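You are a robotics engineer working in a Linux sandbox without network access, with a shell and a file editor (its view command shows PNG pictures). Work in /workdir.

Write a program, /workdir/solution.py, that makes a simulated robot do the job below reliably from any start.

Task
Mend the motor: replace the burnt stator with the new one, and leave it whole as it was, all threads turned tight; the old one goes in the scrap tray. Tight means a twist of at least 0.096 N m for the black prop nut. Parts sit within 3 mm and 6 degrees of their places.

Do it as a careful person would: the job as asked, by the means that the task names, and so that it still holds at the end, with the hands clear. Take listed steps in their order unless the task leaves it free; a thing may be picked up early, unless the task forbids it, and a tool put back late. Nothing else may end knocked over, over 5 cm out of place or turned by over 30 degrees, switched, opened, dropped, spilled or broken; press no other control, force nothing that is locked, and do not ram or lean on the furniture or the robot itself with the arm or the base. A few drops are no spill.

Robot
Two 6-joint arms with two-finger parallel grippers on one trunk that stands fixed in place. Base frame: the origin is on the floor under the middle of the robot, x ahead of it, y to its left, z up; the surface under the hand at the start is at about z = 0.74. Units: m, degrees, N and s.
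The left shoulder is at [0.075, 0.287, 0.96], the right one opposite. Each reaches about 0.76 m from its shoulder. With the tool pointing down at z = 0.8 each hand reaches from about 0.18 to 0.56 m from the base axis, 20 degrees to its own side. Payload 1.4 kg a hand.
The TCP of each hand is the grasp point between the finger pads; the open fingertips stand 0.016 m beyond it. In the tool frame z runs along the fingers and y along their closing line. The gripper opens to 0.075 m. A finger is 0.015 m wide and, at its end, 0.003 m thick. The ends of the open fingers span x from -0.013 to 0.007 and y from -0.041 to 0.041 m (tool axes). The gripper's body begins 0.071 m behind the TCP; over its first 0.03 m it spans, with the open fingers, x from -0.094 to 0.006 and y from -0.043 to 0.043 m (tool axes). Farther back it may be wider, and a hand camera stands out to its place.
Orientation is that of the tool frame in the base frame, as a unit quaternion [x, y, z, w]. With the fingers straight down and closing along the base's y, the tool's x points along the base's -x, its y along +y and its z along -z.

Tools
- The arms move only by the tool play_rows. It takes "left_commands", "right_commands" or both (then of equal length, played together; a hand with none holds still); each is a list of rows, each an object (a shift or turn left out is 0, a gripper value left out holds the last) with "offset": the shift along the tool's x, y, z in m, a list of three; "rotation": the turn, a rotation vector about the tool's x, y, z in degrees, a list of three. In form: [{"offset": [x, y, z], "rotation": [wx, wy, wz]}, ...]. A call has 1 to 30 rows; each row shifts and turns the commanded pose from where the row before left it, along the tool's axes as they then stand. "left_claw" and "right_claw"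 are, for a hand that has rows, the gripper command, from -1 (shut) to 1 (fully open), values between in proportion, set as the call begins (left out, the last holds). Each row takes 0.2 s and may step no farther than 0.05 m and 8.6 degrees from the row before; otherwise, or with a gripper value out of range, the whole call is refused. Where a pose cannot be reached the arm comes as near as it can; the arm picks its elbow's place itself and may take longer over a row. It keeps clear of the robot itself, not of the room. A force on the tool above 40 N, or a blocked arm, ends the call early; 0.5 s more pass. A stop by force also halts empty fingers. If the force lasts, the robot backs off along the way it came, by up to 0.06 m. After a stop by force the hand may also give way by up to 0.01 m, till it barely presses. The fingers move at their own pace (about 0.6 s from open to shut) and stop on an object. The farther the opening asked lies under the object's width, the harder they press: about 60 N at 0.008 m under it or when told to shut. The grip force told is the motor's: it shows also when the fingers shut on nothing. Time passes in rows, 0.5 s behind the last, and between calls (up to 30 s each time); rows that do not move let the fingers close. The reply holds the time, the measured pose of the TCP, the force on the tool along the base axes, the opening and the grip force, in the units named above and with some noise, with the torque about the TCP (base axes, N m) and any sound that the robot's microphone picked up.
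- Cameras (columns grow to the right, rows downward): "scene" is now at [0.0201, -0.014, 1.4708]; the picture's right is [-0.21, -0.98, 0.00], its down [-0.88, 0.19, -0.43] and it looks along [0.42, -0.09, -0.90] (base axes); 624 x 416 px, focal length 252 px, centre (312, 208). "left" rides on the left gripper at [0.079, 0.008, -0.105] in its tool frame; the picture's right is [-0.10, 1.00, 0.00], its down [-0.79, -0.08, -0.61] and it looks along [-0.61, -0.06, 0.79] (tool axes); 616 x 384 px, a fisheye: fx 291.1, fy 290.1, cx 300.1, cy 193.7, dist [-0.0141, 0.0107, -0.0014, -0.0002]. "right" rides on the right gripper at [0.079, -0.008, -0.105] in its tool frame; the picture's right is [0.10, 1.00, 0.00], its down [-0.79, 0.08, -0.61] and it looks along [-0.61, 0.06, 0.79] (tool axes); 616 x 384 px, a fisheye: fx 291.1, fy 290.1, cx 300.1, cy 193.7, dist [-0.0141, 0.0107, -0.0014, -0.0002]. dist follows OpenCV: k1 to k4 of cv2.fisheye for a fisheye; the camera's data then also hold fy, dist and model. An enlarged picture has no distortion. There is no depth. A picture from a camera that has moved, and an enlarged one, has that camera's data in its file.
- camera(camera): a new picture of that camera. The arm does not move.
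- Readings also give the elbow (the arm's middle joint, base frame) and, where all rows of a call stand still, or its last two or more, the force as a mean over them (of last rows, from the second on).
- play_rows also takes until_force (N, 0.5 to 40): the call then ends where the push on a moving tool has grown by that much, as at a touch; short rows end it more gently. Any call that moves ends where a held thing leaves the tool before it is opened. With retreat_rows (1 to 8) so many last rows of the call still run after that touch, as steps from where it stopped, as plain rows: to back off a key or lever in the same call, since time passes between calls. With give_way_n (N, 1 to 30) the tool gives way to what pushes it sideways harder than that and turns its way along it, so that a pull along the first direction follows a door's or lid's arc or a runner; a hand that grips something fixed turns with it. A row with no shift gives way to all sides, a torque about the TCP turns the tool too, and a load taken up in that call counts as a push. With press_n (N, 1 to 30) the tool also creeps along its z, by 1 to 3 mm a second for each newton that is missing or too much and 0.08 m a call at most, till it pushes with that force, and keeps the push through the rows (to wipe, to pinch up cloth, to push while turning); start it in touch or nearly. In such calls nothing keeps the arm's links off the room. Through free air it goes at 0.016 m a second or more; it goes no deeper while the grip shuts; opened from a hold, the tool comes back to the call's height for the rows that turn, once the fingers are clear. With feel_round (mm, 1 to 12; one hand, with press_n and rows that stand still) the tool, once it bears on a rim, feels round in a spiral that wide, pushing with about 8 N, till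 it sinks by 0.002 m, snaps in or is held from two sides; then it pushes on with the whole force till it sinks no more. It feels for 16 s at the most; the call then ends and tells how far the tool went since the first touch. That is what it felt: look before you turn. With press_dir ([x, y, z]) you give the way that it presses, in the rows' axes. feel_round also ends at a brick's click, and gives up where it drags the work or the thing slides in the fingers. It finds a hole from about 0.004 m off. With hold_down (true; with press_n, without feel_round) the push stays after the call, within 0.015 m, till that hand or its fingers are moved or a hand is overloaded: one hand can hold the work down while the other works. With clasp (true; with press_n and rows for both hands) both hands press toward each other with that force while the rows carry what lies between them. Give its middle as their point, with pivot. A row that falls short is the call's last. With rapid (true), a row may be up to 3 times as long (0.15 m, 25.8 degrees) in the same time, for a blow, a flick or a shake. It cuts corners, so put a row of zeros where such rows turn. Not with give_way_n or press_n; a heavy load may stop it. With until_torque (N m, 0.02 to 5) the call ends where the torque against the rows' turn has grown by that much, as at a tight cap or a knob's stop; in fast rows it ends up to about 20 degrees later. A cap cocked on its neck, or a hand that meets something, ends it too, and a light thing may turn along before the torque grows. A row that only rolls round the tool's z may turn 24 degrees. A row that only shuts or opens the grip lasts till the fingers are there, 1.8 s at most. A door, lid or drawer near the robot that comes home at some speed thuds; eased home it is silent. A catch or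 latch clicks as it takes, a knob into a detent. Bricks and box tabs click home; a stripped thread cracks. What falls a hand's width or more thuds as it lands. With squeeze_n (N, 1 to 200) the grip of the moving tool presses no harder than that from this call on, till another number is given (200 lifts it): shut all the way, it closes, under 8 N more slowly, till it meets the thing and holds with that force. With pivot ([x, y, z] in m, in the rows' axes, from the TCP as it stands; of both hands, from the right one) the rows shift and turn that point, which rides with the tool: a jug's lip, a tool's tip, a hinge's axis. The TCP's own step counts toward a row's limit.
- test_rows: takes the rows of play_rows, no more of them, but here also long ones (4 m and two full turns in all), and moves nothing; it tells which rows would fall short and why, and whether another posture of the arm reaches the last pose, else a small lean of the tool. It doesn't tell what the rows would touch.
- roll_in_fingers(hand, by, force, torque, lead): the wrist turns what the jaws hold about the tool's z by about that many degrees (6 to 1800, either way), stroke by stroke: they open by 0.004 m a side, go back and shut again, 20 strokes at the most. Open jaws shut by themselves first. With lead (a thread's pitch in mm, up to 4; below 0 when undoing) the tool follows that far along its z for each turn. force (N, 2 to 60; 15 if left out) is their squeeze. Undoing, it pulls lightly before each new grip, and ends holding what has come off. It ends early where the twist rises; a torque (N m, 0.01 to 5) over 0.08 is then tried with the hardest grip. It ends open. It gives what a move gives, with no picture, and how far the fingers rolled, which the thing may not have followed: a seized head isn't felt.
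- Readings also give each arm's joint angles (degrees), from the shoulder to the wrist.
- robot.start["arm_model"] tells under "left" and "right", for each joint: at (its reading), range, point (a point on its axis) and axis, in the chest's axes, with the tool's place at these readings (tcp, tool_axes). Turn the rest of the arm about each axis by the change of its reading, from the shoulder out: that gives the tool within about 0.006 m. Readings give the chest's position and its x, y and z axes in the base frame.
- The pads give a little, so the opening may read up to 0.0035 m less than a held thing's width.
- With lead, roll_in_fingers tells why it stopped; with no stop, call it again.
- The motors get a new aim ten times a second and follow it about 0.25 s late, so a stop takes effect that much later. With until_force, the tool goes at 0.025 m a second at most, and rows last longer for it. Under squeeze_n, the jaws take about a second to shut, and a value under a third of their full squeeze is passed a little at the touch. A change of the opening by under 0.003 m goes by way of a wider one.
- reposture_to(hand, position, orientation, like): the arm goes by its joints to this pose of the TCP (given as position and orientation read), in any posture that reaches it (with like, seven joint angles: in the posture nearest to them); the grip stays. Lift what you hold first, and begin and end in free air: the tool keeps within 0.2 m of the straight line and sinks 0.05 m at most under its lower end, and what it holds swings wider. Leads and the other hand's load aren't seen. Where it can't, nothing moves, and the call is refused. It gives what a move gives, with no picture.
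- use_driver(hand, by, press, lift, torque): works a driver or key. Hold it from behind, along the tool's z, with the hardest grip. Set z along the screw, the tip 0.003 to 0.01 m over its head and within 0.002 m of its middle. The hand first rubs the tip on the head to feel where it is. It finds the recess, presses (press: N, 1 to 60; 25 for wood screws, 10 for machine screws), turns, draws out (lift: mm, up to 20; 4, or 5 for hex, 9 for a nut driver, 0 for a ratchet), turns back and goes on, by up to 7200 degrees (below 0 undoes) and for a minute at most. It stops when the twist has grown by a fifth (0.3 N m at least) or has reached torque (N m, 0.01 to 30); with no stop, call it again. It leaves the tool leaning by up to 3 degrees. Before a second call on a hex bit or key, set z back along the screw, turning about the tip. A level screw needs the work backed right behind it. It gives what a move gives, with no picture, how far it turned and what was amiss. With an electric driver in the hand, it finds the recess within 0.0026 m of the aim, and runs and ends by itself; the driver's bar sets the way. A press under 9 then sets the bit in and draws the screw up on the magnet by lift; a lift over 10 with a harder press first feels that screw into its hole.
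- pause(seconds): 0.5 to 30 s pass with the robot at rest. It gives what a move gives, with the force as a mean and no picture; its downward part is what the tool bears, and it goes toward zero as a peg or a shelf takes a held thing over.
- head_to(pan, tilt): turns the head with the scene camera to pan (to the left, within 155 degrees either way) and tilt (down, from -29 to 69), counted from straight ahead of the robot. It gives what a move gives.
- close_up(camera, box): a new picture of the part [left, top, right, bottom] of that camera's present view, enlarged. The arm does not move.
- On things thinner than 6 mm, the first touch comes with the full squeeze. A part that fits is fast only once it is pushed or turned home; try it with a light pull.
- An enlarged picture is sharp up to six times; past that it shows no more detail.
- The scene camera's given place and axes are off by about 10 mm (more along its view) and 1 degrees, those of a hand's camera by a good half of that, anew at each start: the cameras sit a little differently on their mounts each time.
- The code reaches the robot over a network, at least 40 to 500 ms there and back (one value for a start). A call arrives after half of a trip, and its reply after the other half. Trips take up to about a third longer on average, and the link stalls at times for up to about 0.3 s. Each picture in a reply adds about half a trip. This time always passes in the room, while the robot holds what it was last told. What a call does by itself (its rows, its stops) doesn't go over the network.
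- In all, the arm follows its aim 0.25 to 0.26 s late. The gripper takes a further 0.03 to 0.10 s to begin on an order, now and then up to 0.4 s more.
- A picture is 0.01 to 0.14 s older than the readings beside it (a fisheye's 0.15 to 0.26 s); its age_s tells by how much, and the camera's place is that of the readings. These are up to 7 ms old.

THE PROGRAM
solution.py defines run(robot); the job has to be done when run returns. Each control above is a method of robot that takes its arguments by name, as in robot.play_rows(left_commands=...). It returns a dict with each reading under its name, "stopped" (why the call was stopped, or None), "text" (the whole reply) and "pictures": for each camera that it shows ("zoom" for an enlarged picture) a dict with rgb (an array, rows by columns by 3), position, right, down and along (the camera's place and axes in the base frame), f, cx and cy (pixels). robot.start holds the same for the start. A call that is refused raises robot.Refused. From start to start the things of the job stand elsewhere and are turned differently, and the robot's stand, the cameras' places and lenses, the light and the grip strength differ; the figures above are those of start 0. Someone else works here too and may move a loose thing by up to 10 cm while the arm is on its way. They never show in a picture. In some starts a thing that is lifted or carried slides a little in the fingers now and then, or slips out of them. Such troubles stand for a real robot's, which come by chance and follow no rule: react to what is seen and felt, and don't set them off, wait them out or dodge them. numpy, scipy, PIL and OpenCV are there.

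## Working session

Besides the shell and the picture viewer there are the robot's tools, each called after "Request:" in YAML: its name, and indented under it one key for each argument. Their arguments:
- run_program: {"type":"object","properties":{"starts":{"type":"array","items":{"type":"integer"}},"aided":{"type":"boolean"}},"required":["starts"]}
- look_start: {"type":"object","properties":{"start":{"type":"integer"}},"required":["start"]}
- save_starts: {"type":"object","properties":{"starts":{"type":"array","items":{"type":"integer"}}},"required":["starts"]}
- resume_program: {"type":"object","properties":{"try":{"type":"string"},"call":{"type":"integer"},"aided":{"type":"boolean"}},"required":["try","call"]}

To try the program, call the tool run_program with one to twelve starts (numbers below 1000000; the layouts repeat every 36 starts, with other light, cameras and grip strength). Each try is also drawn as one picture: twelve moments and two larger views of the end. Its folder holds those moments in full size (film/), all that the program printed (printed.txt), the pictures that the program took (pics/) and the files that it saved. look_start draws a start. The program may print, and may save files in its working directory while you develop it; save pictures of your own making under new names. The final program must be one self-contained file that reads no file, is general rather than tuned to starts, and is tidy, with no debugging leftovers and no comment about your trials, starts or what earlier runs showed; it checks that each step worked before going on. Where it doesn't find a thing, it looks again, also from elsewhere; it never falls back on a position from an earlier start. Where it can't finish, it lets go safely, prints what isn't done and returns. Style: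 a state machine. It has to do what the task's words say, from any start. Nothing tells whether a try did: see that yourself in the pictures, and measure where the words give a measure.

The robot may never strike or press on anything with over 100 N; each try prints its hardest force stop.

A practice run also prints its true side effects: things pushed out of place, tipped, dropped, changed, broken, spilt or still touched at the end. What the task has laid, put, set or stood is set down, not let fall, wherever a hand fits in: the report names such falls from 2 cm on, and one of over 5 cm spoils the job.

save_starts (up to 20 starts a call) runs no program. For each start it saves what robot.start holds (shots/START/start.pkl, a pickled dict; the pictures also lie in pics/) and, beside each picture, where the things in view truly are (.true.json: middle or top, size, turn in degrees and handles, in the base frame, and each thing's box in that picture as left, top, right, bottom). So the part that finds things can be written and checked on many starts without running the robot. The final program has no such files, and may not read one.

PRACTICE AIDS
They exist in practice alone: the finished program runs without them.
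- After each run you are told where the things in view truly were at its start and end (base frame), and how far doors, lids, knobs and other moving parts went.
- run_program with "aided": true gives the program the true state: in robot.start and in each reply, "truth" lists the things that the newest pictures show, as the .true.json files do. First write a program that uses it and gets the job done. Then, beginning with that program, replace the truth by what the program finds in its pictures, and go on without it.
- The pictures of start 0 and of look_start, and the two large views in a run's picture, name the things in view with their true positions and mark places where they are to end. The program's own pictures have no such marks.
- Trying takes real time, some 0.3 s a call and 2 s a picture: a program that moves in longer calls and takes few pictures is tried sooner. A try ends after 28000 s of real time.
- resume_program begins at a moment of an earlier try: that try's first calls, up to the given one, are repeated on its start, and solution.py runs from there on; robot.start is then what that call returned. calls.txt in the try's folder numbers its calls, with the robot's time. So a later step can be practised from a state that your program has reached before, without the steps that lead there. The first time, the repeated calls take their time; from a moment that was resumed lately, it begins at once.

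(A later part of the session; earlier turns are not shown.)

```bash
cd /workdir/dev; wc -l src/*; cat mk.sh; cat src/a_geom* src/b_model*
```

```text
  118 src/a_geom.py
  142 src/b_model.py
  319 src/c_vision.py
  292 src/d_arm.py
  261 src/e_bench.py
  499 src/f_job.py
 1631 total
cd /workdir/dev; cat src/a_geom.py devlog.py src/b_model.py src/c_vision.py src/d_arm.py src/e_bench.py src/f_job.py > ../solution.py
[ -n "$1" ] && echo "$1" >> ../solution.py
python3 -c "import ast;ast.parse(open('/workdir/solution.py').read())"
import contextlib
import itertools
from collections import namedtuple

import cv2
import numpy as np
from scipy.spatial.transform import Rotation

# ---------------------------------------------------------------- geometry

UP = np.array([0.0, 0.0, 1.0])
DOWN = np.diag([-1.0, 1.0, -1.0])


def rot(axis, degrees):
    c, s = np.cos(np.radians(degrees)), np.sin(np.radians(degrees))
    return np.array({"x": [[1, 0, 0], [0, c, -s], [0, s, c]],
                     "y": [[c, 0, s], [0, 1, 0], [-s, 0, c]],
                     "z": [[c, -s, 0], [s, c, 0], [0, 0, 1]]}[axis])


def turn(vector):
    return Rotation.from_rotvec(vector).as_matrix()


def turn_vector(matrix):
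    return Rotation.from_matrix(matrix).as_rotvec()


def pose(position=(0, 0, 0), axes=np.eye(3)):
    out = np.eye(4)
    out[:3, :3], out[:3, 3] = axes, position
    return out


def inverse(frame):
    return np.linalg.inv(frame)


def carried(frame, points):
    return np.asarray(points) @ frame[:3, :3].T + frame[:3, 3]


def nudged(frame, step):
    """The frame shifted by step[:3] and turned by step[3:], in its own axes."""
    return frame @ pose(step[:3], turn(step[3:]))


def raised(frame, height):
    return pose(frame[:3, 3] + height * UP, frame[:3, :3])


def turned(frame, degrees, axis="z"):
    return frame @ pose(axes=rot(axis, degrees))


def distance(first, second):
    """How far apart two frames are, seen from above."""
    return np.linalg.norm(first[:2, 3] - second[:2, 3])


def angle(first, second):
    return np.degrees(np.linalg.norm(turn_vector(first[:3, :3].T @ second[:3, :3])))


def tilt(frame):
    return np.degrees(np.arccos(np.clip(frame[2, 2], -1, 1)))


def tip_of(frame):
    """0 if a frame stands about upright, 90 if it lies on its side, 180 if it stands on its head."""
    return 90 * round(tilt(frame) / 90)


def unit(vectors):
    return vectors / (np.linalg.norm(vectors, axis=-1, keepdims=True) + 1e-12)


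def wrapped(degrees, period=360.0):
    return (degrees + period / 2) % period - period / 2


def heading(frame):
    return np.degrees(np.arctan2(frame[1, 0], frame[0, 0]))


def levelled(frame):
    return pose(frame[:3, 3], rot("z", heading(frame)))


def tool_axes(yaw, lean=0.0):
    """Fingers down, the camera looking toward yaw, the tips swung that way by lean."""
    return rot("z", yaw) @ rot("y", -lean) @ DOWN


def lean_of(tool):
    return np.degrees(np.arctan2(-tool[2, 0], -tool[2, 2]))


def revolved(*profile, count=48):
    """Points of a convex round body; the profile holds (radius, height) in mm."""
    angles = np.linspace(0, 2 * np.pi, count, endpoint=False)
    return np.vstack([np.c_[r * np.cos(angles), r * np.sin(angles), np.full(count, z)]
                      for r, z in profile]) / 1000


def box(xs, ys, zs):
    """Corners of a box whose bounds are given in mm."""
    return np.array(list(itertools.product(xs, ys, zs))) / 1000


def lattice(size, is_round, spacing=0.008):
    """Points that fill a box or a cylinder which stands on the origin."""
    ticks = [np.linspace(-side / 2, side / 2, int(side / spacing) + 2) for side in size]
    points = np.array(list(itertools.product(*ticks))) + size[2] / 2 * UP
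    if is_round:
        points[:, :2] /= np.maximum(np.linalg.norm(points[:, :2], axis=1, keepdims=True) / (size[0] / 2), 1)
    return points


# ---------------------------------------------------------------- what the robot and the things look like

TABLE = 0.74
TRUNK_FRONT = 0.16
TRUNK = box((1000 * TRUNK_FRONT,), range(-500, 500, 20), range(755, 840, 20))
OPENING, PLAY = 0.075, 0.016
PAD = pose((0, 0, 0.01))

# The outline of one finger in tool axes, y counted from its pad: up the pad's edge, down the back.
FINGER = np.array([(-38.8, 0, -32), (-16.9, 0, 1.9), (-4.5, 0, 15.5), (5.6, 0, 15.4),
                   (6.7, 2.5, 16), (6.7, 7.5, -12.2), (7, 18.9, -40)]) / 1000
FINGER_ROOT = box((-60, 7), (0, 32), (-71,))
PALM = box((-94, 12), (-75, 75), (-68, -100))
WRIST = box((-94, 60), (-60, 60), (-100, -290))

# The room that the hand takes up: each finger from its tip to its root, the gripper's body, the camera.
FINGER_ROOM = [box((-17, 7), (0, 6), (2, 16)), box((-39, 7), (0, 16), (-32, 2)), box((-60, 7), (0, 32), (-71, -32))]
BODY_ROOM = [box((-94, 8), (-58, 58), (-71, -200)), box((0, 94), (-24, 24), (-92, -125))]

# A convex piece of a thing. Its outline shows in the named colour; a solid one hides those after it.
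Piece = namedtuple("Piece", "colour body solid", defaults=[True])


def both_fingers(points, opening):
    return [(points + (0, opening / 2, 0)) * (1, sign, 1) for sign in (1, -1)]


def rim(radius, height):
    return Piece("any", revolved((radius, height)), False)


def around(count, body):
    return [body @ rot("z", 360 * k / count) for k in range(count)]


def placed(frame, pieces):
    return [piece._replace(body=carried(frame, piece.body)) for piece in pieces]


def unmarked(pieces):
    """The same pieces, there only to hide what lies behind them."""
    return [piece._replace(colour=None) for piece in pieces]


def rounded(corner, half_length, half_width):
    return np.vstack([corner + spot for spot in box((-half_length, half_length), (-half_width, half_width), (0,))])


BLADE = np.array([point for r, half, high, low in (
    (11, 6.8, 8.7, 3.3), (25, 9.3, 8.9, 3.3), (40, 11.5, 8.9, 3.3), (55, 12.9, 8.2, 3.5), (85, 11, 7.2, 4.4),
    (100, 8, 6.6, 4.8), (115, 2.4, 6, 5.1)) for point in ((r, half, high), (r, -half, low))]) / 1000
SPINNER = [Piece("any", revolved((9.05, 0.4), (9.05, 9.3), (7.15, 15), (2.25, 20)))]
NUT = [rim(3.15, 12), Piece("any", revolved((11.5, 12))), Piece("any", revolved((11.7, 3.25), (11.7, 11)))]
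COLLAR = [rim(3.2, 9), Piece("any", revolved((9, 0), (9.4, 0.3), (9.4, 8.5), (8.9, 9)))]
PROPELLER = [rim(3.15, 10), Piece("any", revolved((11, 10))), Piece(None, box((-13, 13), (-6, 6), (3, 8))),
             *(Piece("any", blade) for blade in around(2, BLADE)), Piece("any", revolved((11, 0.6), (11, 9.5)))]
BELL = [rim(3.2, 22), rim(7, 22), Piece(None, revolved((7.3, 14), (7.3, 22))),
        *(Piece("any", spoke) for spoke in around(6, box((6, 20.5), (-2, 2), (15.2, 17.7)))),
        rim(18.1, 13.9), Piece("any", revolved((21, 0.3), (21, 13.3)), False),
        Piece(None, revolved((21, 8.3), (21, 13.3))), Piece("red", revolved((21, 5), (21, 8))),
        Piece(None, revolved((21, 0), (21, 5)))]
TOOTH = box((17.4,), (-3.8, 3.8), (0.6, 12.4))
WINDINGS = np.vstack(around(12, np.vstack([box((15.6,), (-3, 3), (14.6,)), TOOTH[1::2]])))
COPPER = revolved((13, 14.6))
STATOR = [rim(7.3, 14.5), Piece("any", revolved((9.9, 14.5))), Piece("any", WINDINGS),
          *(Piece("any", tooth, False) for tooth in around(12, TOOTH))]
TRAY = [Piece("yellow", rounded(revolved((5, 0), (8, 21), (7.5, 24), count=16), 40, 40))]
BASE = [Piece(None, revolved((20, 39), (20, 46))), Piece(None, revolved((15, 16), (15, 40))),
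        Piece("blue", rounded(revolved((2, 14), (1.85, 14.8), (1.4, 15.4), (0.8, 15.85), (0, 16), count=8), 63, 48))]
POST_TOP, SHAFT_TOP = 0.0675, 0.116
TRAY_FLOOR, TRAY_MOUTH = 0.004, box((-43, 43), (-43, 43), (24,))
THREAD_PITCH, THREAD_LENGTH = 0.001, 0.006
STROKE = 120


def bare_shaft(start):
    """What stands of the shaft and of the stator's post above a height."""
    shaft = Piece("any", revolved((3, np.clip(1000 * start, 67.5, 114)), (3, 114), (1.8, 116)))
    post = Piece("any", revolved((7, min(1000 * start, 64.5)), (7, 64.5), (5.7, 67.5)))
    return [piece for piece, top in ((shaft, SHAFT_TOP), (post, POST_TOP)) if start < top]


class Thing:
    """A thing of the job. Lengths are given in mm; its frame lies in the middle of its underside.

    period: the turn after which it looks the same, 0 if it is round. seat: its height on the stand.
    width and foot: how wide it is where the fingers take it, and how far up that begins.
    gates: its heights at which its bore meets the end of the shaft or of the post.
    known: whether it still stands at its frame. doubts: how often in a row a hand has looked for it in vain.
    """

    def __init__(self, name, pieces, colour, size, period=0, seat=0, width=0, foot=0, gates=(116,)):
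        self.name, self.pieces, self.colour, self.period = name, pieces, colour, period
        self.size, self.gates = np.array(size) / 1000, np.array(gates) / 1000
        self.seat, self.width, self.foot = seat / 1000, (width or size[1]) / 1000, foot / 1000
        self.is_round = period < 90
        self.points = lattice(self.size, self.is_round)
        self.frame = pose((TABLE + self.seat) * UP)
        self.known, self.doubts = False, 0
        self.underside = [Piece("any", np.vstack(self.bodies))]

    @property
    def bodies(self):
        return [piece.body for piece in self.pieces]

    def middle(self, frame):
        return carried(frame, self.size[2] / 2 * UP)

    def looks(self, view, frame):
        """The pieces by which the thing shows in a view."""
        return self.pieces if carried(inverse(frame), view.camera[:3, 3])[2] > 0 else self.underside

    def lie(self, tip):
        """The thing's frame when it rests on the origin with its top tipped toward x by so many degrees."""
        axes = rot("y", tip)
        return pose(np.abs(axes[2]) @ self.size / 2 * UP, axes) @ pose(-self.size[2] / 2 * UP)

    def height(self, frame):
        return self.size[0 if tip_of(frame) == 90 else 2]

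    def ground(self, frame):
        """The level frame under the thing."""
        forward = turned(frame, -90, "y") if tip_of(frame) == 90 else frame
        return pose(self.middle(frame) - self.height(frame) / 2 * UP, rot("z", heading(forward)))

    def rested(self, frame):
        """The nearest frame in which the thing can rest on something level."""
        rest = self.ground(frame) @ self.lie(tip_of(frame))
        return turned(rest, heading(inverse(rest) @ frame))

    def holds(self, frame, lean):
        """Poses in the thing's frame at which the tool, leaning so far from the thing's axis, can grip it."""
        height = self.foot + 0.0015 - (carried(inverse(PAD), FINGER) @ tool_axes(0, lean)[2]).min()
        step = 180 if tip_of(frame) == 90 else self.period if self.period in (30, 180) else 15
        base = inverse(frame) @ self.ground(frame) @ self.lie(tip_of(frame) % 180)
        return [base @ pose(height * UP, tool_axes(yaw, lean)) @ inverse(PAD) for yaw in range(0, 360, step)]

    def turns(self, frame, step=7.5):
        """The frame, turned through all the looks that the thing has."""
        return [turned(frame, wrapped(yaw, self.period or 360)) for yaw in np.arange(0, self.period or 1, step)]
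```

```bash
cd /workdir/dev; cat src/c_vision*; cat src/devlog.py
```

```text
# ---------------------------------------------------------------- pictures

# How far a guessed pose may be off, along its x, y and z in m and about them in radians,
# and by how many pixels shade and blur may swell the outline.
FREE = (0.015, 0.015, 0.012, 0.04, 0.04, 0.1, 0.01)
STANDING = (0.004, 0.004, 0.0004, 0.01, 0.01, 0.08, 1.5)
SLID = (0.003, 0.003, 0.003, 0.15, 0.15, 0.15, 0.7)
ON_SHAFT = (0.0004, 0.0004, 0.005, 0.005, 0.005, 0.1, 1.0)
MOUNTED = (0.01, 0.01, 0.01, 0.007, 0.007, 0.007, 0.01)
# A patch of pixels wider than the strokes of the lettering on the stand.
LETTERS = cv2.getStructuringElement(cv2.MORPH_ELLIPSE, (15, 15))


def ramp(values, low, high):
    return np.clip((values - low) / (high - low), 0, 1)


def sample(image, pixels):
    """Values of an image at pixel positions of any shape."""
    flat = np.asarray(pixels, np.float32).reshape(-1, 2)
    padded = np.resize(flat, (len(flat) // 1024 + 1, 1024, 2))
    values = cv2.remap(image, padded, None, cv2.INTER_LINEAR, borderMode=cv2.BORDER_REPLICATE)
    return values.reshape(-1, *image.shape[2:])[:len(flat)].reshape(*pixels.shape[:-1], *image.shape[2:])


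def camera_pose(picture):
    return pose(picture["position"], turn(turn_vector(np.c_[picture["right"], picture["down"], picture["along"]])))


def mat_colour(rgb):
    r, g, b = np.moveaxis(rgb + 4, 2, 0)
    mat = (r * b < 0.79 * g * g) & (r * b > 0.45 * g * g) & (r < g) & (b < 1.1 * g) & (g > 45) & (g < 250)
    return np.median(rgb[mat if mat.mean() > 0.01 else g > 0] + 1, axis=0)


class View:
    """An undistorted picture, with its colours taken relative to the green mat's."""

    def __init__(self, picture, green=None):
        self.rgb = cv2.GaussianBlur(np.asarray(picture["rgb"], np.float32), (0, 0), 0.7)
        self.size = np.array(self.rgb.shape[1::-1])
        self.f = picture["f"]
        self.centre = np.array([picture["cx"], picture["cy"]]) - 0.5
        self.camera = camera_pose(picture)
        self.green = mat_colour(self.rgb[::4, ::4]) if green is None else green
        self.colours = self.rgb / self.green
        self.maps = {}
        self.hidden = self.cover([])
        self.picture = picture  #DEV

    def map(self, name):
        """An image that is high where the picture has the named colour."""
        if name not in self.maps:
            r, g, b = np.moveaxis(self.colours, 2, 0)
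            light = (r + g + b) / 3
            self.maps[name] = {
                "mat": lambda: ramp(np.hypot(r + b - 2 * g, 0.8 * (r - b)) / (light + 0.05), 0.30, 0.12),
                "grey": lambda: (1 - self.map("mat")) / 2,
                "pale": lambda: r > 0.95 * b,
                "black": lambda: 0.75 - light,
                "blue": lambda: cv2.morphologyEx(2 * np.maximum(b - np.maximum(g, 0.9 * r), 0), cv2.MORPH_CLOSE, LETTERS),
                "red": lambda: np.maximum(r - 1.4 * g - 2 * np.maximum(g - b, 0), 0) / (0.5 * r + 0.3),
                "orange": lambda: np.maximum(np.minimum(r - 1.5 * g, 2.5 * (g - b)), 0),
                "yellow": lambda: ramp((g - 1.3 * b - np.maximum(r - 1.9 * g, 0)) / (g + 0.1), 0.05, 0.3),
                "dark": lambda: -np.minimum(light, 1.2),
                "any": lambda: np.log(self.colours + 0.1) @ (1.2 * np.eye(3) - 0.2),
            }[name]().astype(np.float32)
        return self.maps[name]

    def slopes(self, name, scale):
        """How a colour's map changes to the right and downward, over about scale pixels."""
        if (name, scale) not in self.maps:
            smooth = cv2.GaussianBlur(self.map(name), (0, 0), 0.8 * scale)
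            self.maps[name, scale] = [2.5 * scale * np.gradient(smooth, axis=axis) for axis in (1, 0)]
        return self.maps[name, scale]

    def pixels(self, points):
        """Where points given in the camera's axes show."""
        return points[..., :2] / np.maximum(points[..., 2:], 1e-3) * self.f + self.centre

    def rays(self, pixels):
        flat = (np.asarray(pixels, float) - self.centre) / self.f
        return np.concatenate([flat, np.ones_like(flat[..., :1])], axis=-1)

    def shows(self, pixels, margin=2):
        return np.all((pixels >= margin) & (pixels <= self.size - 1 - margin), axis=-1)

    def cover(self, bodies, grow=0, mask=None):
        """Mask of what convex bodies, given in the camera's axes, cover."""
        mask = np.zeros(self.rgb.shape[:2], np.uint8) if mask is None else mask
        for body in bodies:
            hull = cv2.convexHull(np.clip(self.pixels(body), -9999, 9999).round().astype(np.int32))
            cv2.fillConvexPoly(mask, hull, 1)
            if grow:
                cv2.polylines(mask, [hull], True, 1, 2 * grow)
        return mask

    def hide(self, frame, bodies, grow=4):
        """Leave out of account what lies behind bodies given in a frame."""
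        self.cover([carried(inverse(self.camera) @ frame, body) for body in bodies], grow, self.hidden)

    def peep(self, frame, opening):
        """Leave out of account all that doesn't show through an opening given in a frame."""
        self.hidden |= 1 - self.cover([carried(inverse(self.camera) @ frame, opening)])


def outline(view, frame, body, spacing=4.0):
    """Points of a convex body that lie on its outline, with their pixels and outward normals."""
    seen = carried(frame, body)
    pixels = view.pixels(seen)
    first = cv2.convexHull(pixels.astype(np.float32), returnPoints=False)[:, 0]
    second = np.roll(first, -1)
    sides = pixels[second] - pixels[first]
    ends = np.r_[0, np.cumsum(np.linalg.norm(sides, axis=1))]
    marks = np.linspace(0, ends[-1], int(np.clip(ends[-1] / spacing, 24, 240)), endpoint=False)
    side = np.searchsorted(ends, marks, side="right") - 1
    share = (marks - ends[side]) / np.diff(ends)[side]
    a, b = first[side], second[side]
    share = share * seen[a, 2] / (share * seen[a, 2] + (1 - share) * seen[b, 2])
    points = body[a] + share[:, None] * (body[b] - body[a])
    return points, view.pixels(carried(frame, points)), unit(sides[side, ::-1] * [1, -1])


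def contours(view, frame, pieces):
    """What shows of each piece's outline: its colour, points, pixels and normals."""
    hidden = view.hidden.copy()
    for colour, body, solid in pieces:
        if colour:
            points, pixels, normals = outline(view, frame, body)
            keep = sample(hidden, pixels) == 0
            yield colour, points[keep], pixels[keep], normals[keep]
        if solid:
            view.cover([carried(frame, body)], 2, hidden)


def nearest_edges(view, colour, pixels, normals, reach):
    """How far out along each normal the named colour ends, and how clearly it does."""
    steps = np.arange(-reach - 1, reach + 1.01, 0.5)
    line = pixels[:, None] + steps[None, :, None] * normals[:, None]
    across = (normals[:, ::-1] * [1, -1])[:, None]
    values = sum(sample(view.map(colour), line + k * across) for k in (-1, 0, 1)) / 3
    fall = values[:, :-4] - values[:, 4:]
    if fall.ndim == 3:
        fall = np.linalg.norm(fall, axis=2)
    steps = steps[2:-2]
    peaks = (fall[:, 1:-1] >= fall[:, :-2]) & (fall[:, 1:-1] > fall[:, 2:])
    merit = peaks * np.sqrt(np.maximum(fall[:, 1:-1], 0)) * np.exp(-0.5 * (steps[1:-1] / reach) ** 2)
    best, rows = merit.argmax(axis=1) + 1, np.arange(len(pixels))
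    before, at, after = fall[rows, best - 1], fall[rows, best], fall[rows, best + 1]
    shift = np.clip(0.25 * (after - before) / np.maximum(2 * at - before - after, 1e-6), -0.25, 0.25)
    return steps[best] + shift, at * (merit.max(axis=1) > 0)


def fit(view, frame, drawing, slack, reaches, shift=(0, 0)):
    """Move a frame, given in the camera's axes, till its contours lie on the picture's edges.

    drawing(frame) yields the contours; slack is how far the frame may be off, and shift is a first
    move in pixels. Returns the frame and the share of the contours' points that met an edge.
    """
    spread = np.diag(np.square(slack))
    ray = view.rays(view.pixels(frame[:3, 3]) + shift)
    across = np.c_[np.eye(2), -ray[:2]]
    rows = np.c_[across @ frame[:3, :3], np.zeros((2, 4))]
    total = -spread @ rows.T @ np.linalg.solve(rows @ spread @ rows.T, across @ frame[:3, 3])
    frame, prior = nudged(frame, total[:6]), np.linalg.inv(spread)
    for reach in reaches:
        found = []
        for colour, points, pixels, normals in drawing(frame):
            keep = view.shows(pixels)
            if keep.any():
                points, pixels, normals = points[keep], pixels[keep], normals[keep]
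                gaps, strength = nearest_edges(view, colour, pixels, normals, reach)
                found.append((points, pixels + gaps[:, None] * normals, normals, ramp(strength, 0.03, 0.13)))
        if not found:
            return frame, 0.0
        points, edges, normals, trust = (np.concatenate(column) for column in zip(*found))
        for scale in np.maximum(np.array([1.0, 0.5, 0.3, 0.2]) * reach, 0.6):
            seen = carried(frame, points)
            gaps = ((edges - view.pixels(seen)) * normals).sum(axis=1) - total[6]
            slope = np.c_[normals, -(normals * seen[:, :2]).sum(axis=1) / seen[:, 2]]
            slope = slope * view.f / seen[:, 2:] @ frame[:3, :3]
            rows = np.c_[slope, np.cross(points, slope), np.ones(len(points))]
            weighted = rows.T * (trust / (1 + (gaps / scale) ** 2) ** 2) / 4
            step = np.linalg.solve(weighted @ rows + prior, weighted @ gaps - prior @ total)
            frame, total = nudged(frame, step[:6]), total + step
    met = (np.abs(gaps) < np.maximum(0.0004 * view.f / seen[:, 2], 1.5)) & (trust > 0.3)
    view.last = (view.pixels(carried(frame, points)), edges, met)  #DEV
    return frame, met.sum() / max(len(met), 24)


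def best_shifts(view, drawn, reach, count=3):
    """The shifts in pixels, within reach, that best lay drawn contours on edges, each with its merit."""
    step = max(1, round(reach / 18))
    grid = np.arange(-reach, reach + 1, step, dtype=np.float32)
    shifts = np.stack(np.meshgrid(grid, grid), axis=-1).reshape(-1, 1, 2)
    merit = np.zeros(len(shifts), np.float32)
    for colour, _, pixels, normals in drawn:
        if len(pixels):
            spots, normals = shifts + pixels[::2].astype(np.float32), normals[::2].astype(np.float32)
            dx, dy = (np.atleast_3d(sample(image, spots)) for image in view.slopes(colour, step))
            fall = -dx * normals[:, :1] - dy * normals[:, 1:]
            fall = np.linalg.norm(fall, axis=2) if fall.shape[2] > 1 else fall[..., 0]
            askew = np.linalg.norm(dx * normals[:, 1:] - dy * normals[:, :1], axis=2)
            merit += (np.tanh(np.maximum(fall - 1.5 * askew, 0) / 0.1) * view.shows(spots)).sum(axis=1)
    peaks = np.flatnonzero(merit == cv2.dilate(merit.reshape(len(grid), -1), np.ones((5, 5))).ravel())
    return [(merit[k], shifts[k, 0]) for k in peaks[np.argsort(-merit[peaks])[:count]]]


def locate(view, pieces, guesses, reach, slack):
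    """The pose, within reach of one of the guesses, at which pieces best fit a view, and how well."""
    def drawing(frame):
        return contours(view, frame, pieces)

    starts = []
    for guess in guesses:
        frame = inverse(view.camera) @ guess
        pixels = max(reach * view.f / max(frame[2, 3], 0.05), 2)
        starts += [(merit, shift, frame) for merit, shift in best_shifts(view, drawing(frame), pixels)]
    starts.sort(key=lambda start: -start[0])
    # The tray's outline is the only edge of its colour, so it can be sought from afar.
    reaches = (1.5 * pixels, pixels, pixels / 2, pixels / 4) * (pieces is TRAY) + (10, 5, 3, 2)
    frame, share = max((fit(view, frame, drawing, slack, reaches, shift) for _, shift, frame in starts[:3]),
                       key=lambda result: result[1])
    fit(view, frame, drawing, [1e-6] * 6 + [slack[6]], (2,))  #DEV
    return view.camera @ frame, share


def locate_stand(view, above, guess, reach):
    """The stand's pose and how well it fits: found by its plate, then refined with the pieces above it."""
    best = (guess, 0)
    for height, yaw in itertools.product((0, 0.012, -0.012), (0, 4, -4)):
        plate, _ = locate(view, unmarked(above) + BASE, [raised(turned(guess, yaw), height)], reach, FREE)
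        for near in (0.001, 0.01):
            best = max(best, locate(view, above + BASE, [plate], near, FREE), key=lambda result: result[1])
            if best[1] > 0.86:
                return best
    return best


def coloured(view, thing, frame, colour, level=0.15):
    """The share of a thing's picture that has a colour."""
    inside = view.cover([carried(inverse(view.camera) @ frame, body) for body in thing.bodies]) > view.hidden
    return (view.map(colour)[inside] > level).sum() / max(inside.sum(), 1)


CELL = 0.0025
FIELD = np.stack(np.meshgrid(np.arange(0.1, 0.85, CELL), np.arange(-0.55, 0.55, CELL), [TABLE], indexing="ij"), -1)[:, :, 0]


def cell_of(points):
    """The column and the row of the table's cell under each point."""
    return ((points[..., :2] - FIELD[0, 0, :2]) / CELL)[..., ::-1]


def from_above(view, image, height=0.0):
    """An image of a view laid out over the table's cells; 0 where the view doesn't show them."""
    pixels = view.pixels(carried(inverse(view.camera), FIELD + height * UP))
    return sample(np.float32(image) * (view.hidden == 0), pixels) * view.shows(pixels)


def footprint(thing, yaw, margin=0.0):
    """A filter over the cells that a thing covers, with a margin round it."""
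    half = thing.size[:2] / 2 + margin
    ticks = np.arange(-int(np.hypot(*half) / CELL), int(np.hypot(*half) / CELL) + 1) * CELL
    spots = np.abs(np.stack(np.meshgrid(ticks, ticks, indexing="ij"), -1) @ rot("z", yaw)[:2, :2]) / half
    return np.float32((np.linalg.norm(spots, axis=2) if thing.is_round else spots.max(axis=2)) <= 1)


def disc(radius):
    return cv2.getStructuringElement(cv2.MORPH_ELLIPSE, (2 * round(radius / CELL) + 1,) * 2)


def likely_places(view, thing, count=3):
    """Poses at which a patch of a thing's colour and shape lies on the mat, the likeliest first."""
    height = min(thing.size[2], 0.012)
    patch = from_above(view, ramp(view.map(thing.colour), 0.05, 0.25), height)
    other = from_above(view, 1 - view.map("mat"), height)
    mat = 0.5 + from_above(view, view.map("mat") - 0.5, height)
    yaws = [0] if thing.is_round else np.arange(0, thing.period, 5)
    scores = []
    for yaw in yaws:
        inside, near, far = (footprint(thing, yaw, margin) for margin in (0, 0.007, 0.02))
        ring = (cv2.filter2D(mat, -1, far) - cv2.filter2D(mat, -1, near)) / (far.sum() - near.sum())
        tinted, filled = (np.abs(cv2.filter2D(image, -1, inside)) / inside.sum() for image in (patch, other))
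        scores.append(np.sqrt(tinted * filled) * ramp(ring, 0.15, 0.9))
    score, best = np.max(scores, axis=0), np.argmax(scores, axis=0)
    for _ in range(count):
        cell = np.unravel_index(score.argmax(), score.shape)
        if score[cell] < 0.2:
            return
        log("likely", thing.name, FIELD[cell][:2], yaws[best[cell]], round(float(score[cell]), 2))  #DEV
        yield pose(FIELD[cell], rot("z", yaws[best[cell]]))
        score[np.linalg.norm(FIELD - FIELD[cell], axis=2) < max(thing.size[0] / 2, 0.03)] = 0


def recognise(view, thing, guesses, reach, slack, least=0.62):
    """The pose of a thing near one of the guesses and how well it fits, or (None, 0) if it isn't there."""
    frame, share = locate(view, thing.looks(view, guesses[0]), guesses, reach, slack)
    log("recognise", thing.name, "q%.2f c%.2f" % (share, coloured(view, thing, frame, thing.colour)), (frame[:3, 3] * 1000).round(1), "d", ((frame - guesses[0])[:3, 3] * 1000).round(1), "yaw %.1f tilt %.1f" % (heading(frame), tilt(frame))); show(view, thing.name); dev_case(view, thing.name, guesses, reach, slack, frame)  #DEV
    return (frame, share) if share > least and coloured(view, thing, frame, thing.colour) > 0.08 else (None, 0)


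def mistaken(view, thing, frame):
    """Whether the stator at a frame is the other one: the new one has bright copper windings."""
    red, _, blue = np.median(sample(view.colours, view.pixels(carried(inverse(view.camera) @ frame, COPPER))), axis=0)
    return thing.pieces is STATOR and (red - blue > 0.35) != (thing.colour == "orange")


def find(view, thing, spots, reach, least):
    """The frame of a thing that rests near the first of the spots at which it shows, or None."""
    for spot in spots:
        frame, _ = recognise(view, thing, thing.turns(spot) if thing.is_round else [spot], reach, FREE, least)
        if frame is not None and not mistaken(view, thing, frame):
            foot = thing.ground(frame)[:3, 3]
            ray = foot - view.camera[:3, 3]
            return pose(ray * (spot[2, 3] - foot[2]) / ray[2]) @ thing.rested(frame)
    return Nonecat: src/devlog.py: No such file or directory
```

```bash
cd /workdir/dev; cat src/d_arm*; cat devlog.py
```

```text
# ---------------------------------------------------------------- the arms

class Trouble(Exception):
    """A step did not work."""


JOINT_RANGE = np.array([(-148, 173), (-88, 118), (2, 175), (-88, 88), (2, 178), (-118, 118)])
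REST_PLACES = {"left": (0.20, 0.24, 1.02), "right": (0.22, -0.40, 1.02)}
TRAVEL_HEIGHT = TABLE + 0.155
FULL_SQUEEZE = 200


def swung(tool, rotation):
    """A tool pose turned about its pads."""
    pads = (tool @ PAD)[:3, 3]
    return pose(pads, rotation) @ pose(-pads) @ tool


def between(start, end, step, degrees):
    """Tool poses from start to end, a row apart, that keep the pads on a straight line."""
    first, last = (np.r_[(tool @ PAD)[:3, 3], Rotation.from_matrix(tool[:3, :3] @ DOWN).as_euler("ZYX")]
                   for tool in (start, end))
    way = last - first
    count = int(max(np.linalg.norm(way[:3]) / step, np.degrees(np.abs(way[3:]).sum()) / degrees)) + 1
    return [pose(at[:3], Rotation.from_euler("ZYX", at[3:]).as_matrix() @ DOWN) @ inverse(PAD)
            for at in np.linspace(first, last, count + 1)[1:]]


class Arm:
    """One arm with its gripper and camera.

    read and aim are the tool's pose as the motors tell it and as it is commanded; tool is its true
    pose, as far as the camera has shown it. hold is the tool's pose in the frame of the held thing.
    shunned holds the poses at which something went wrong.
    """

    def __init__(self, robot, readings, side):
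        self.robot, self.readings, self.side = robot, readings, side
        self.sign = 1 if side == "right" else -1
        self.shoulder = pose((0.06, -0.3 * self.sign, 0.96))
        self.lens = robot.start["pictures"][side]
        self.mount = inverse(camera_pose(self.lens)) @ self.read
        self.shift, self.twist = np.zeros(3), np.eye(3)
        self.aim = self.read
        self.held = self.hold = self.green = None
        self.shunned = []
        self.calibrated = self.resting = self.shut = self.snapped = False

    def reading(self, name):
        return self.readings[f"{self.side}_{name}"]

    @property
    def read(self):
        return pose(self.reading("position"), Rotation.from_quat(self.reading("orientation")).as_matrix())

    @property
    def tool(self):
        return pose(self.read[:3, 3] + self.shift, self.twist @ self.read[:3, :3])

    @property
    def camera(self):
        return self.tool @ inverse(self.mount)

    @property
    def load(self):
        """The frame of the held thing."""
        return self.tool @ inverse(self.hold)

    @property
    def tips(self):
        """The height of the fingertips."""
        return carried(self.tool, np.vstack(both_fingers(FINGER, self.width)))[:, 2].min()

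    @property
    def width(self):
        return self.reading("gripper_width")

    @property
    def push(self):
        return self.reading("mean force")[2]

    @property
    def torque(self):
        return self.reading("wrist_torque")[2]

    def as_read(self, tool):
        return pose(tool[:3, 3] - self.shift, self.twist.T @ tool[:3, :3])

    def learn(self, tool):
        """Take note of where the tool truly is now."""
        self.shift, self.twist = tool[:3, 3] - self.read[:3, 3], tool[:3, :3] @ self.read[:3, :3].T

    # ---- reach

    def posture(self, aim):
        """The wrist's roll at a pose, the degrees left to the nearest joint limit, and the length to spare."""
        wrist = carried(aim, (-0.044, 0, -0.1663)) - self.shoulder[:3, 3]
        swing = np.degrees(np.arctan2(wrist[1], wrist[0]))
        local = rot("z", -swing) @ aim[:3, :3] @ DOWN
        pitch = np.arctan2(local[0, 2], local[2, 2])
        sway, roll = -np.arcsin(local[1, 2]), np.arctan2(local[1, 0], local[1, 1])
        out, up = np.hypot(*wrist[:2]) + 0.074 * np.sin(pitch) - 0.02, wrist[2] + 0.074 * np.cos(pitch)
        upper, fore, span = 0.264, 0.25224, np.hypot(out, up)
        bend = np.arccos(np.clip((span ** 2 - upper ** 2 - fore ** 2) / (2 * upper * fore), -1, 1))
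        lift = np.arctan2(out, up) - np.arctan2(fore * np.sin(bend), upper + fore * np.cos(bend))
        lift, elbow, pitch, sway, roll = np.degrees([lift, bend + 0.2402, pitch, sway, roll])
        angles = np.array([self.sign * swing, lift, elbow, pitch - lift - elbow + 180, 90 - self.sign * sway, roll])
        return roll, np.minimum(angles - JOINT_RANGE[:, 0], JOINT_RANGE[:, 1] - angles).min(), upper + fore - span

    def strain(self, tool):
        """How awkward a pose is for the arm: 0 at ease, about 1 near its limits, infinite beyond them."""
        roll, margin, spare = self.posture(self.as_read(tool))
        if margin < 3 or spare < 0.004 or abs(roll) > 108:
            return np.inf
        return max(1 - margin / 15, 0) ** 2 + max(1 - spare / 0.035, 0) ** 2 + 0.3 * (roll / 100) ** 2

    def within_reach(self, aim):
        """The aim, drawn toward the shoulder or with the fingers swung outward as far as it takes to reach it."""
        inward = unit((self.shoulder - aim)[:3, 3] * (1, 1, 0))
        for way, (draw, swing) in itertools.product(np.arange(0, 0.15, 0.002), ((1, 0), (0, 6), (1, 6))):
            eased = pose(way * draw * inward) @ swung(aim, turn(way * swing * np.cross(UP, inward)))
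            _, margin, spare = self.posture(eased)
            if margin > 1 and spare > 0.002:
                return eased
        return aim

    # ---- moves

    def play(self, waypoints, opening=None, **options):
        """Move the commanded pose through waypoints that are a row apart, and check how it went."""
        aim, rows = self.aim, []
        for waypoint in waypoints:
            change = inverse(aim) @ waypoint
            offset, spin = change[:3, 3].round(4), np.degrees(turn_vector(change[:3, :3])).round(1)
            if np.abs(offset).max() < 0.00015 and np.abs(spin).max() < 0.15:
                offset = spin = np.zeros(3)
            aim = nudged(aim, np.r_[offset, np.radians(spin)])
            rows.append({"offset": offset.tolist(), "rotation": spin.tolist()})
        options[f"{self.side}_commands"] = rows
        if opening is not None:
            options[f"{self.side}_claw"] = float(np.clip(2 * opening / OPENING - 1, -1, 1))
        reply = self.robot.play_rows(**options)
        self.aim, self.shut = aim, self.shut if opening is None else opening == 0
        self.readings.update({f"{self.side}_mean force": reply[f"{self.side}_contact_force"], **reply})
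        self.resting = False
        self.snapped |= "snap" in reply["text"]
        log_call(self, "play", options, reply)  #DEV
        stopped = reply["stopped"] or ("the pose is out of reach" if "out of reach" in reply["text"] else "")
        if stopped:
            self.stay()
        if self.held and self.width < 0.7 * self.held.width:
            lost, self.held = self.held, None
            lost.frame = levelled(self.load)
            raise Trouble(f"the {lost.name} is no longer in the fingers")
        if stopped:
            raise Trouble(f"the {self.side} arm stopped: {stopped}")

    def stay(self):
        """Command the very pose that the tool has, since a stop leaves the commanded one in doubt."""
        self.aim = self.read
        try:
            self.readings.update(self.robot.reposture_to(hand=self.side, position=self.reading("position"),
                                                         orientation=self.reading("orientation"),
                                                         like=self.reading("joint angles")))
        except self.robot.Refused as refusal:
            print(f"the {self.side} arm goes on from where it stopped: {refusal}")

    def drive(self, aims=(), step=0.03, rest=3, wait=0, **options):
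        """Wait for some rows, move the commanded pose through aims, and rest for some rows."""
        step_turn = 20 if options.get("rapid") else 8.2
        way = [self.aim] * (1 + wait)
        for aim in aims:
            *passed, last = between(way[-1], aim, step, step_turn)
            for waypoint in [*map(self.within_reach, passed), last]:
                way += between(way[-1], waypoint, 0.045, step_turn + 0.1)
        way += way[-1:] * rest
        for first in range(1, len(way), 30):
            self.play(way[first:first + 30], **options)

    def rise(self, height, **options):
        self.drive([self.within_reach(raised(self.aim, height))], **options)

    def way_up(self, aim):
        """Aims that lead from a pose up to the height at which the hand clears the work."""
        climb = max(TRAVEL_HEIGHT - self.shift[2] - (aim @ PAD)[2, 3], 0)
        top = raised(aim, climb)
        if climb > 0.04:
            top[0, 3] = max(top[0, 3], TRUNK_FRONT + 0.075)
        return [self.within_reach(stage) for stage in (aim, raised(aim, min(climb, 0.04)), top)]

    def travel(self, tool, **options):
        self.drive(self.way_up(self.aim)[1:] + self.way_up(self.as_read(tool))[::-1], **options)

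    def withdraw(self):
        """Bring the hand back beside the trunk, clear of the work and of the head's view."""
        if not self.resting:
            self.drive(self.way_up(self.aim)[1:] + [pose(REST_PLACES[self.side], tool_axes(-20))])
            self.resting = True

    def settle(self, tool, aside=0.001, height=0.001):
        """Bring the tool to a pose near by, adding to the command what the joints' friction holds back."""
        aim = self.as_read(tool)
        if distance(aim, self.read) < 0.003 and abs((aim - self.read)[2, 3]) < 0.007:
            aim = pose((self.aim - self.read)[:3, 3]) @ aim
        for count in range(7):
            error = ((tool - self.tool) @ PAD)[:3, 3]
            level = abs(error[2]) < height
            if level and np.hypot(*error[:2]) < aside and (count or angle(tool, self.tool) < 1.5):
                return
            if count:
                aim = pose(error * (0.6, 0.6, 0 if level else 0.9)) @ aim
            self.drive([aim], step=0.008, rest=2)
            if np.linalg.norm((self.aim - self.read)[:3, 3]) > 0.01:
                self.drive([self.read])
                raise Trouble(f"something is in the way of the {self.side} hand")

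    def probe(self, way, force, step=0.0015, lead=0.0, over=None, free=None):
        """Creep up by way, or down if it is negative; True if that force held the hand back and it eased off.

        The first lead of the way is gone in one move. With over, the tool is kept above that pose.
        free is the push that is read without any touch.
        """
        sign, start = np.sign(way), self.read[2, 3]
        free = self.push if free is None else free
        stride = max(lead, step)
        while sign * (self.read[2, 3] - start) < abs(way):
            height = self.read[2, 3]
            aside = np.zeros(2) if over is None else 0.4 * ((over - self.tool) @ PAD)[:2, 3]
            self.drive([pose((*aside, sign * stride)) @ self.aim], step=0.004, rest=2)
            lag = (self.read - self.aim)[2, 3]
            stuck = sign * (self.read[2, 3] - height) < stride - 0.3 * step
            if sign * (free - self.push) > (force if stuck else force + 3) or abs(lag) > 0.015:
                self.drive([raised(self.aim, lag)], rest=2)
                return True
            stride = step
        return False

    def shut_on(self, thing, squeeze=FULL_SQUEEZE):
        self.drive(rest=2, opening=0, squeeze_n=squeeze)
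        if abs(self.width - thing.width) > 0.0018:
            raise Trouble(f"the fingers shut to {self.width * 1000:.1f} mm, which is not the {thing.name}'s width")

    def take(self, thing):
        """Note that the shut fingers now carry the thing."""
        self.held, self.hold, thing.known = thing, inverse(thing.frame) @ self.tool, False

    def let_go(self):
        if self.held:
            self.held.frame, self.held.known = self.held.rested(self.load), True
            self.held = None
        self.drive(rest=1, opening=self.width + PLAY)

    # ---- the hand's camera

    def look(self, point, radius, with_load=False):
        """An enlarged view of what lies within radius of a point, with the hand and its load hidden."""
        ray = carried(inverse(self.camera), point)
        half = int(np.clip(self.lens["f"] * np.arctan2(radius, np.linalg.norm(ray)), 90, 190))
        middle = unit(ray[:2]) * np.arctan2(np.hypot(*ray[:2]), ray[2]) * self.lens["f"]
        size = np.array(self.lens["rgb"].shape[1::-1])
        middle = np.clip(middle + (self.lens["cx"], self.lens["cy"]), half, size - half).round()
        part = [int(edge) for edge in np.r_[middle - half, middle + half]]
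        view = View(self.robot.close_up(camera=self.side, box=part)["pictures"]["zoom"], self.green)
        view.camera = self.camera
        halves = (np.vstack([FINGER[1:6], FINGER[5] * (1, 0, 1)]), np.vstack([FINGER[[0, 1, 5, 6]], FINGER_ROOT]))
        view.hide(self.tool, [PALM, *(body for half in halves for body in both_fingers(half, self.width))])
        if self.held and not with_load:
            view.hide(self.load, self.held.bodies, 6)
        return view

    def find_fingers(self):
        """Learn how the camera sits on the hand from how the open fingers show in it; True if they did."""
        view = self.look(carried(self.tool, (0, 0, -0.003)), 0.062)

        def drawing(frame):
            for sign, corners in zip((1, -1), both_fingers(FINGER, self.width)):
                sides = np.tile(np.diff(corners, axis=0), (12, 1))
                points = np.tile(corners[:-1], (12, 1)) + np.repeat(np.linspace(0.1, 0.9, 12), 6)[:, None] * sides
                pixels = view.pixels(carried(frame, points))
                along = unit(view.pixels(carried(frame, points + 0.01 * sign * sides)) - pixels)
                yield "dark", points, pixels, along[:, ::-1] * (1, -1)

        guesses = [pose((0, 0, depth)) @ self.mount for depth in np.linspace(-0.016, 0.016, 7)]
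        frame, share = max((fit(view, guess, drawing, MOUNTED, (10, 5, 3, 2), shift)
                            for guess in guesses for _, shift in best_shifts(view, drawing(guess), 40, 1)),
                           key=lambda result: result[1])
        log("fingers", self.side, round(share, 2), (frame - self.mount)[:3, 3] * 1000); fit(view, frame, drawing, [1e-6] * 7, (2,)); show(view, "fingers")  #DEV
        if share > 0.8:
            self.mount = frame
        return share > 0.8

import pickle, os, time
np.set_printoptions(precision=4,suppress=True,linewidth=200)
_N=[0,0]
_LOG=open('log.txt','w',buffering=1)
def log(*a): print('[%d]'%_N[0],*a,file=_LOG)
_STD=('t:','left_','right_','chest','head pan',"right joints allow","left joints allow")
def log_call(arm,control,arguments,reply):
    extra=[l for l in reply['text'].split('\n') if not l.startswith(_STD)]
    a={k:(round(v,3) if isinstance(v,float) else v) for k,v in arguments.items() if 'commands' not in k and k!='hand'}
    n=len(arguments.get(arm.side+'_commands',[]))
    print(' .%d'%_N[0],arm.side[0],n,a or '','t',reply['t'],'p',((arm.tool@PAD)[:3,3]*1000).round(1),'lag',((arm.read-arm.aim)[:3,3]*1000).round(1),np.degrees(turn_vector(arm.read[:3,:3]@arm.aim[:3,:3].T)).round(1),'F',arm.reading('mean force'),'Tz',arm.reading('wrist_torque')[2],'w',round(arm.width*1000,1),arm.reading('gripper_force'),' | '.join(extra),file=_LOG)
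_SPY=[]
class Spy:
    def __init__(s,robot): s._r=robot; s.start=robot.start; s.Refused=robot.Refused; s.truth={}; _SPY.append(s); s.note(robot.start)
    def note(s,r):
        for t in r.get('truth') or []:
            if 'centre' in t and 'arm' not in t['name'] and t['centre'][1]>-.45:
                o=s.truth.get(t['name']); s.truth[t['name']]=t
                if o is None or any(o[k]!=t[k] for k in('centre','yaw','tilt')): log('      TRUTH',t['name'],t['centre'][:2],t['foot_top_z'],'yaw',t['yaw'],'tilt',t['tilt'])
    def __getattr__(s,n):
        def f(**k):
            r=getattr(s._r,n)(**k); _N[0]+=1; s.note(r)
            return r
        return f
def dump(tag,x):
    os.makedirs('dbg',exist_ok=True); pickle.dump(x,open('dbg/%03d_%s.pkl'%(_N[0],tag),'wb'))
def show(view,tag):
    im=view.rgb.astype('u1')
    if hasattr(view,'last'):
        uv,e,met=view.last[:3]
        for q,m in zip(uv,met): cv2.circle(im,tuple(np.round(np.clip(q,-999,1999)*16).astype(int)),12,(0,255,0) if m else (255,0,255),-1,cv2.LINE_AA,4)
    os.makedirs('dbg',exist_ok=True)
    cv2.imwrite('dbg/%03d_%s.jpg'%(_N[0],tag.replace(' ','_')),im[...,::-1])
def dev_truth():
    s=_SPY[0]
    if s.truth: s.camera(camera='scene')
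DEV_TROUBLES=1
RESUME=None
import io
class _P(pickle.Pickler):
    def persistent_id(s,o):
        if isinstance(o,Spy): return 'robot'
        if isinstance(o,type) and globals().get(o.__name__) is o and o.__name__ in('Job','Arm','Bench','Thing','View','Piece','Move','Place'): return o.__name__
def dev_keep(job,state):
    job.dev_state=state.__name__; job.arms[0].readings.pop('pictures',None); os.makedirs('st',exist_ok=True)
    with open('st/%04d.pkl'%_N[0],'wb') as f: _P(f).dump(job)
def dev_load(f,robot):
    class U(pickle.Unpickler):
        def persistent_load(s,n): return robot if n=='robot' else globals()[n]
    return U(open(f,'rb')).load()
def dev_resume(robot):
    job=dev_load('/workdir/runs/%s/st/%04d.pkl'%RESUME,robot); _N[0]=RESUME[1]; job.run()
def dev_case(view,name,guesses,reach,slack,frame):
    with open('cases.pkl','ab') as f: pickle.dump((_N[0],name,view.camera,view.green,cv2.imencode('.png',view.hidden)[1],guesses,reach,slack,frame),f)
```

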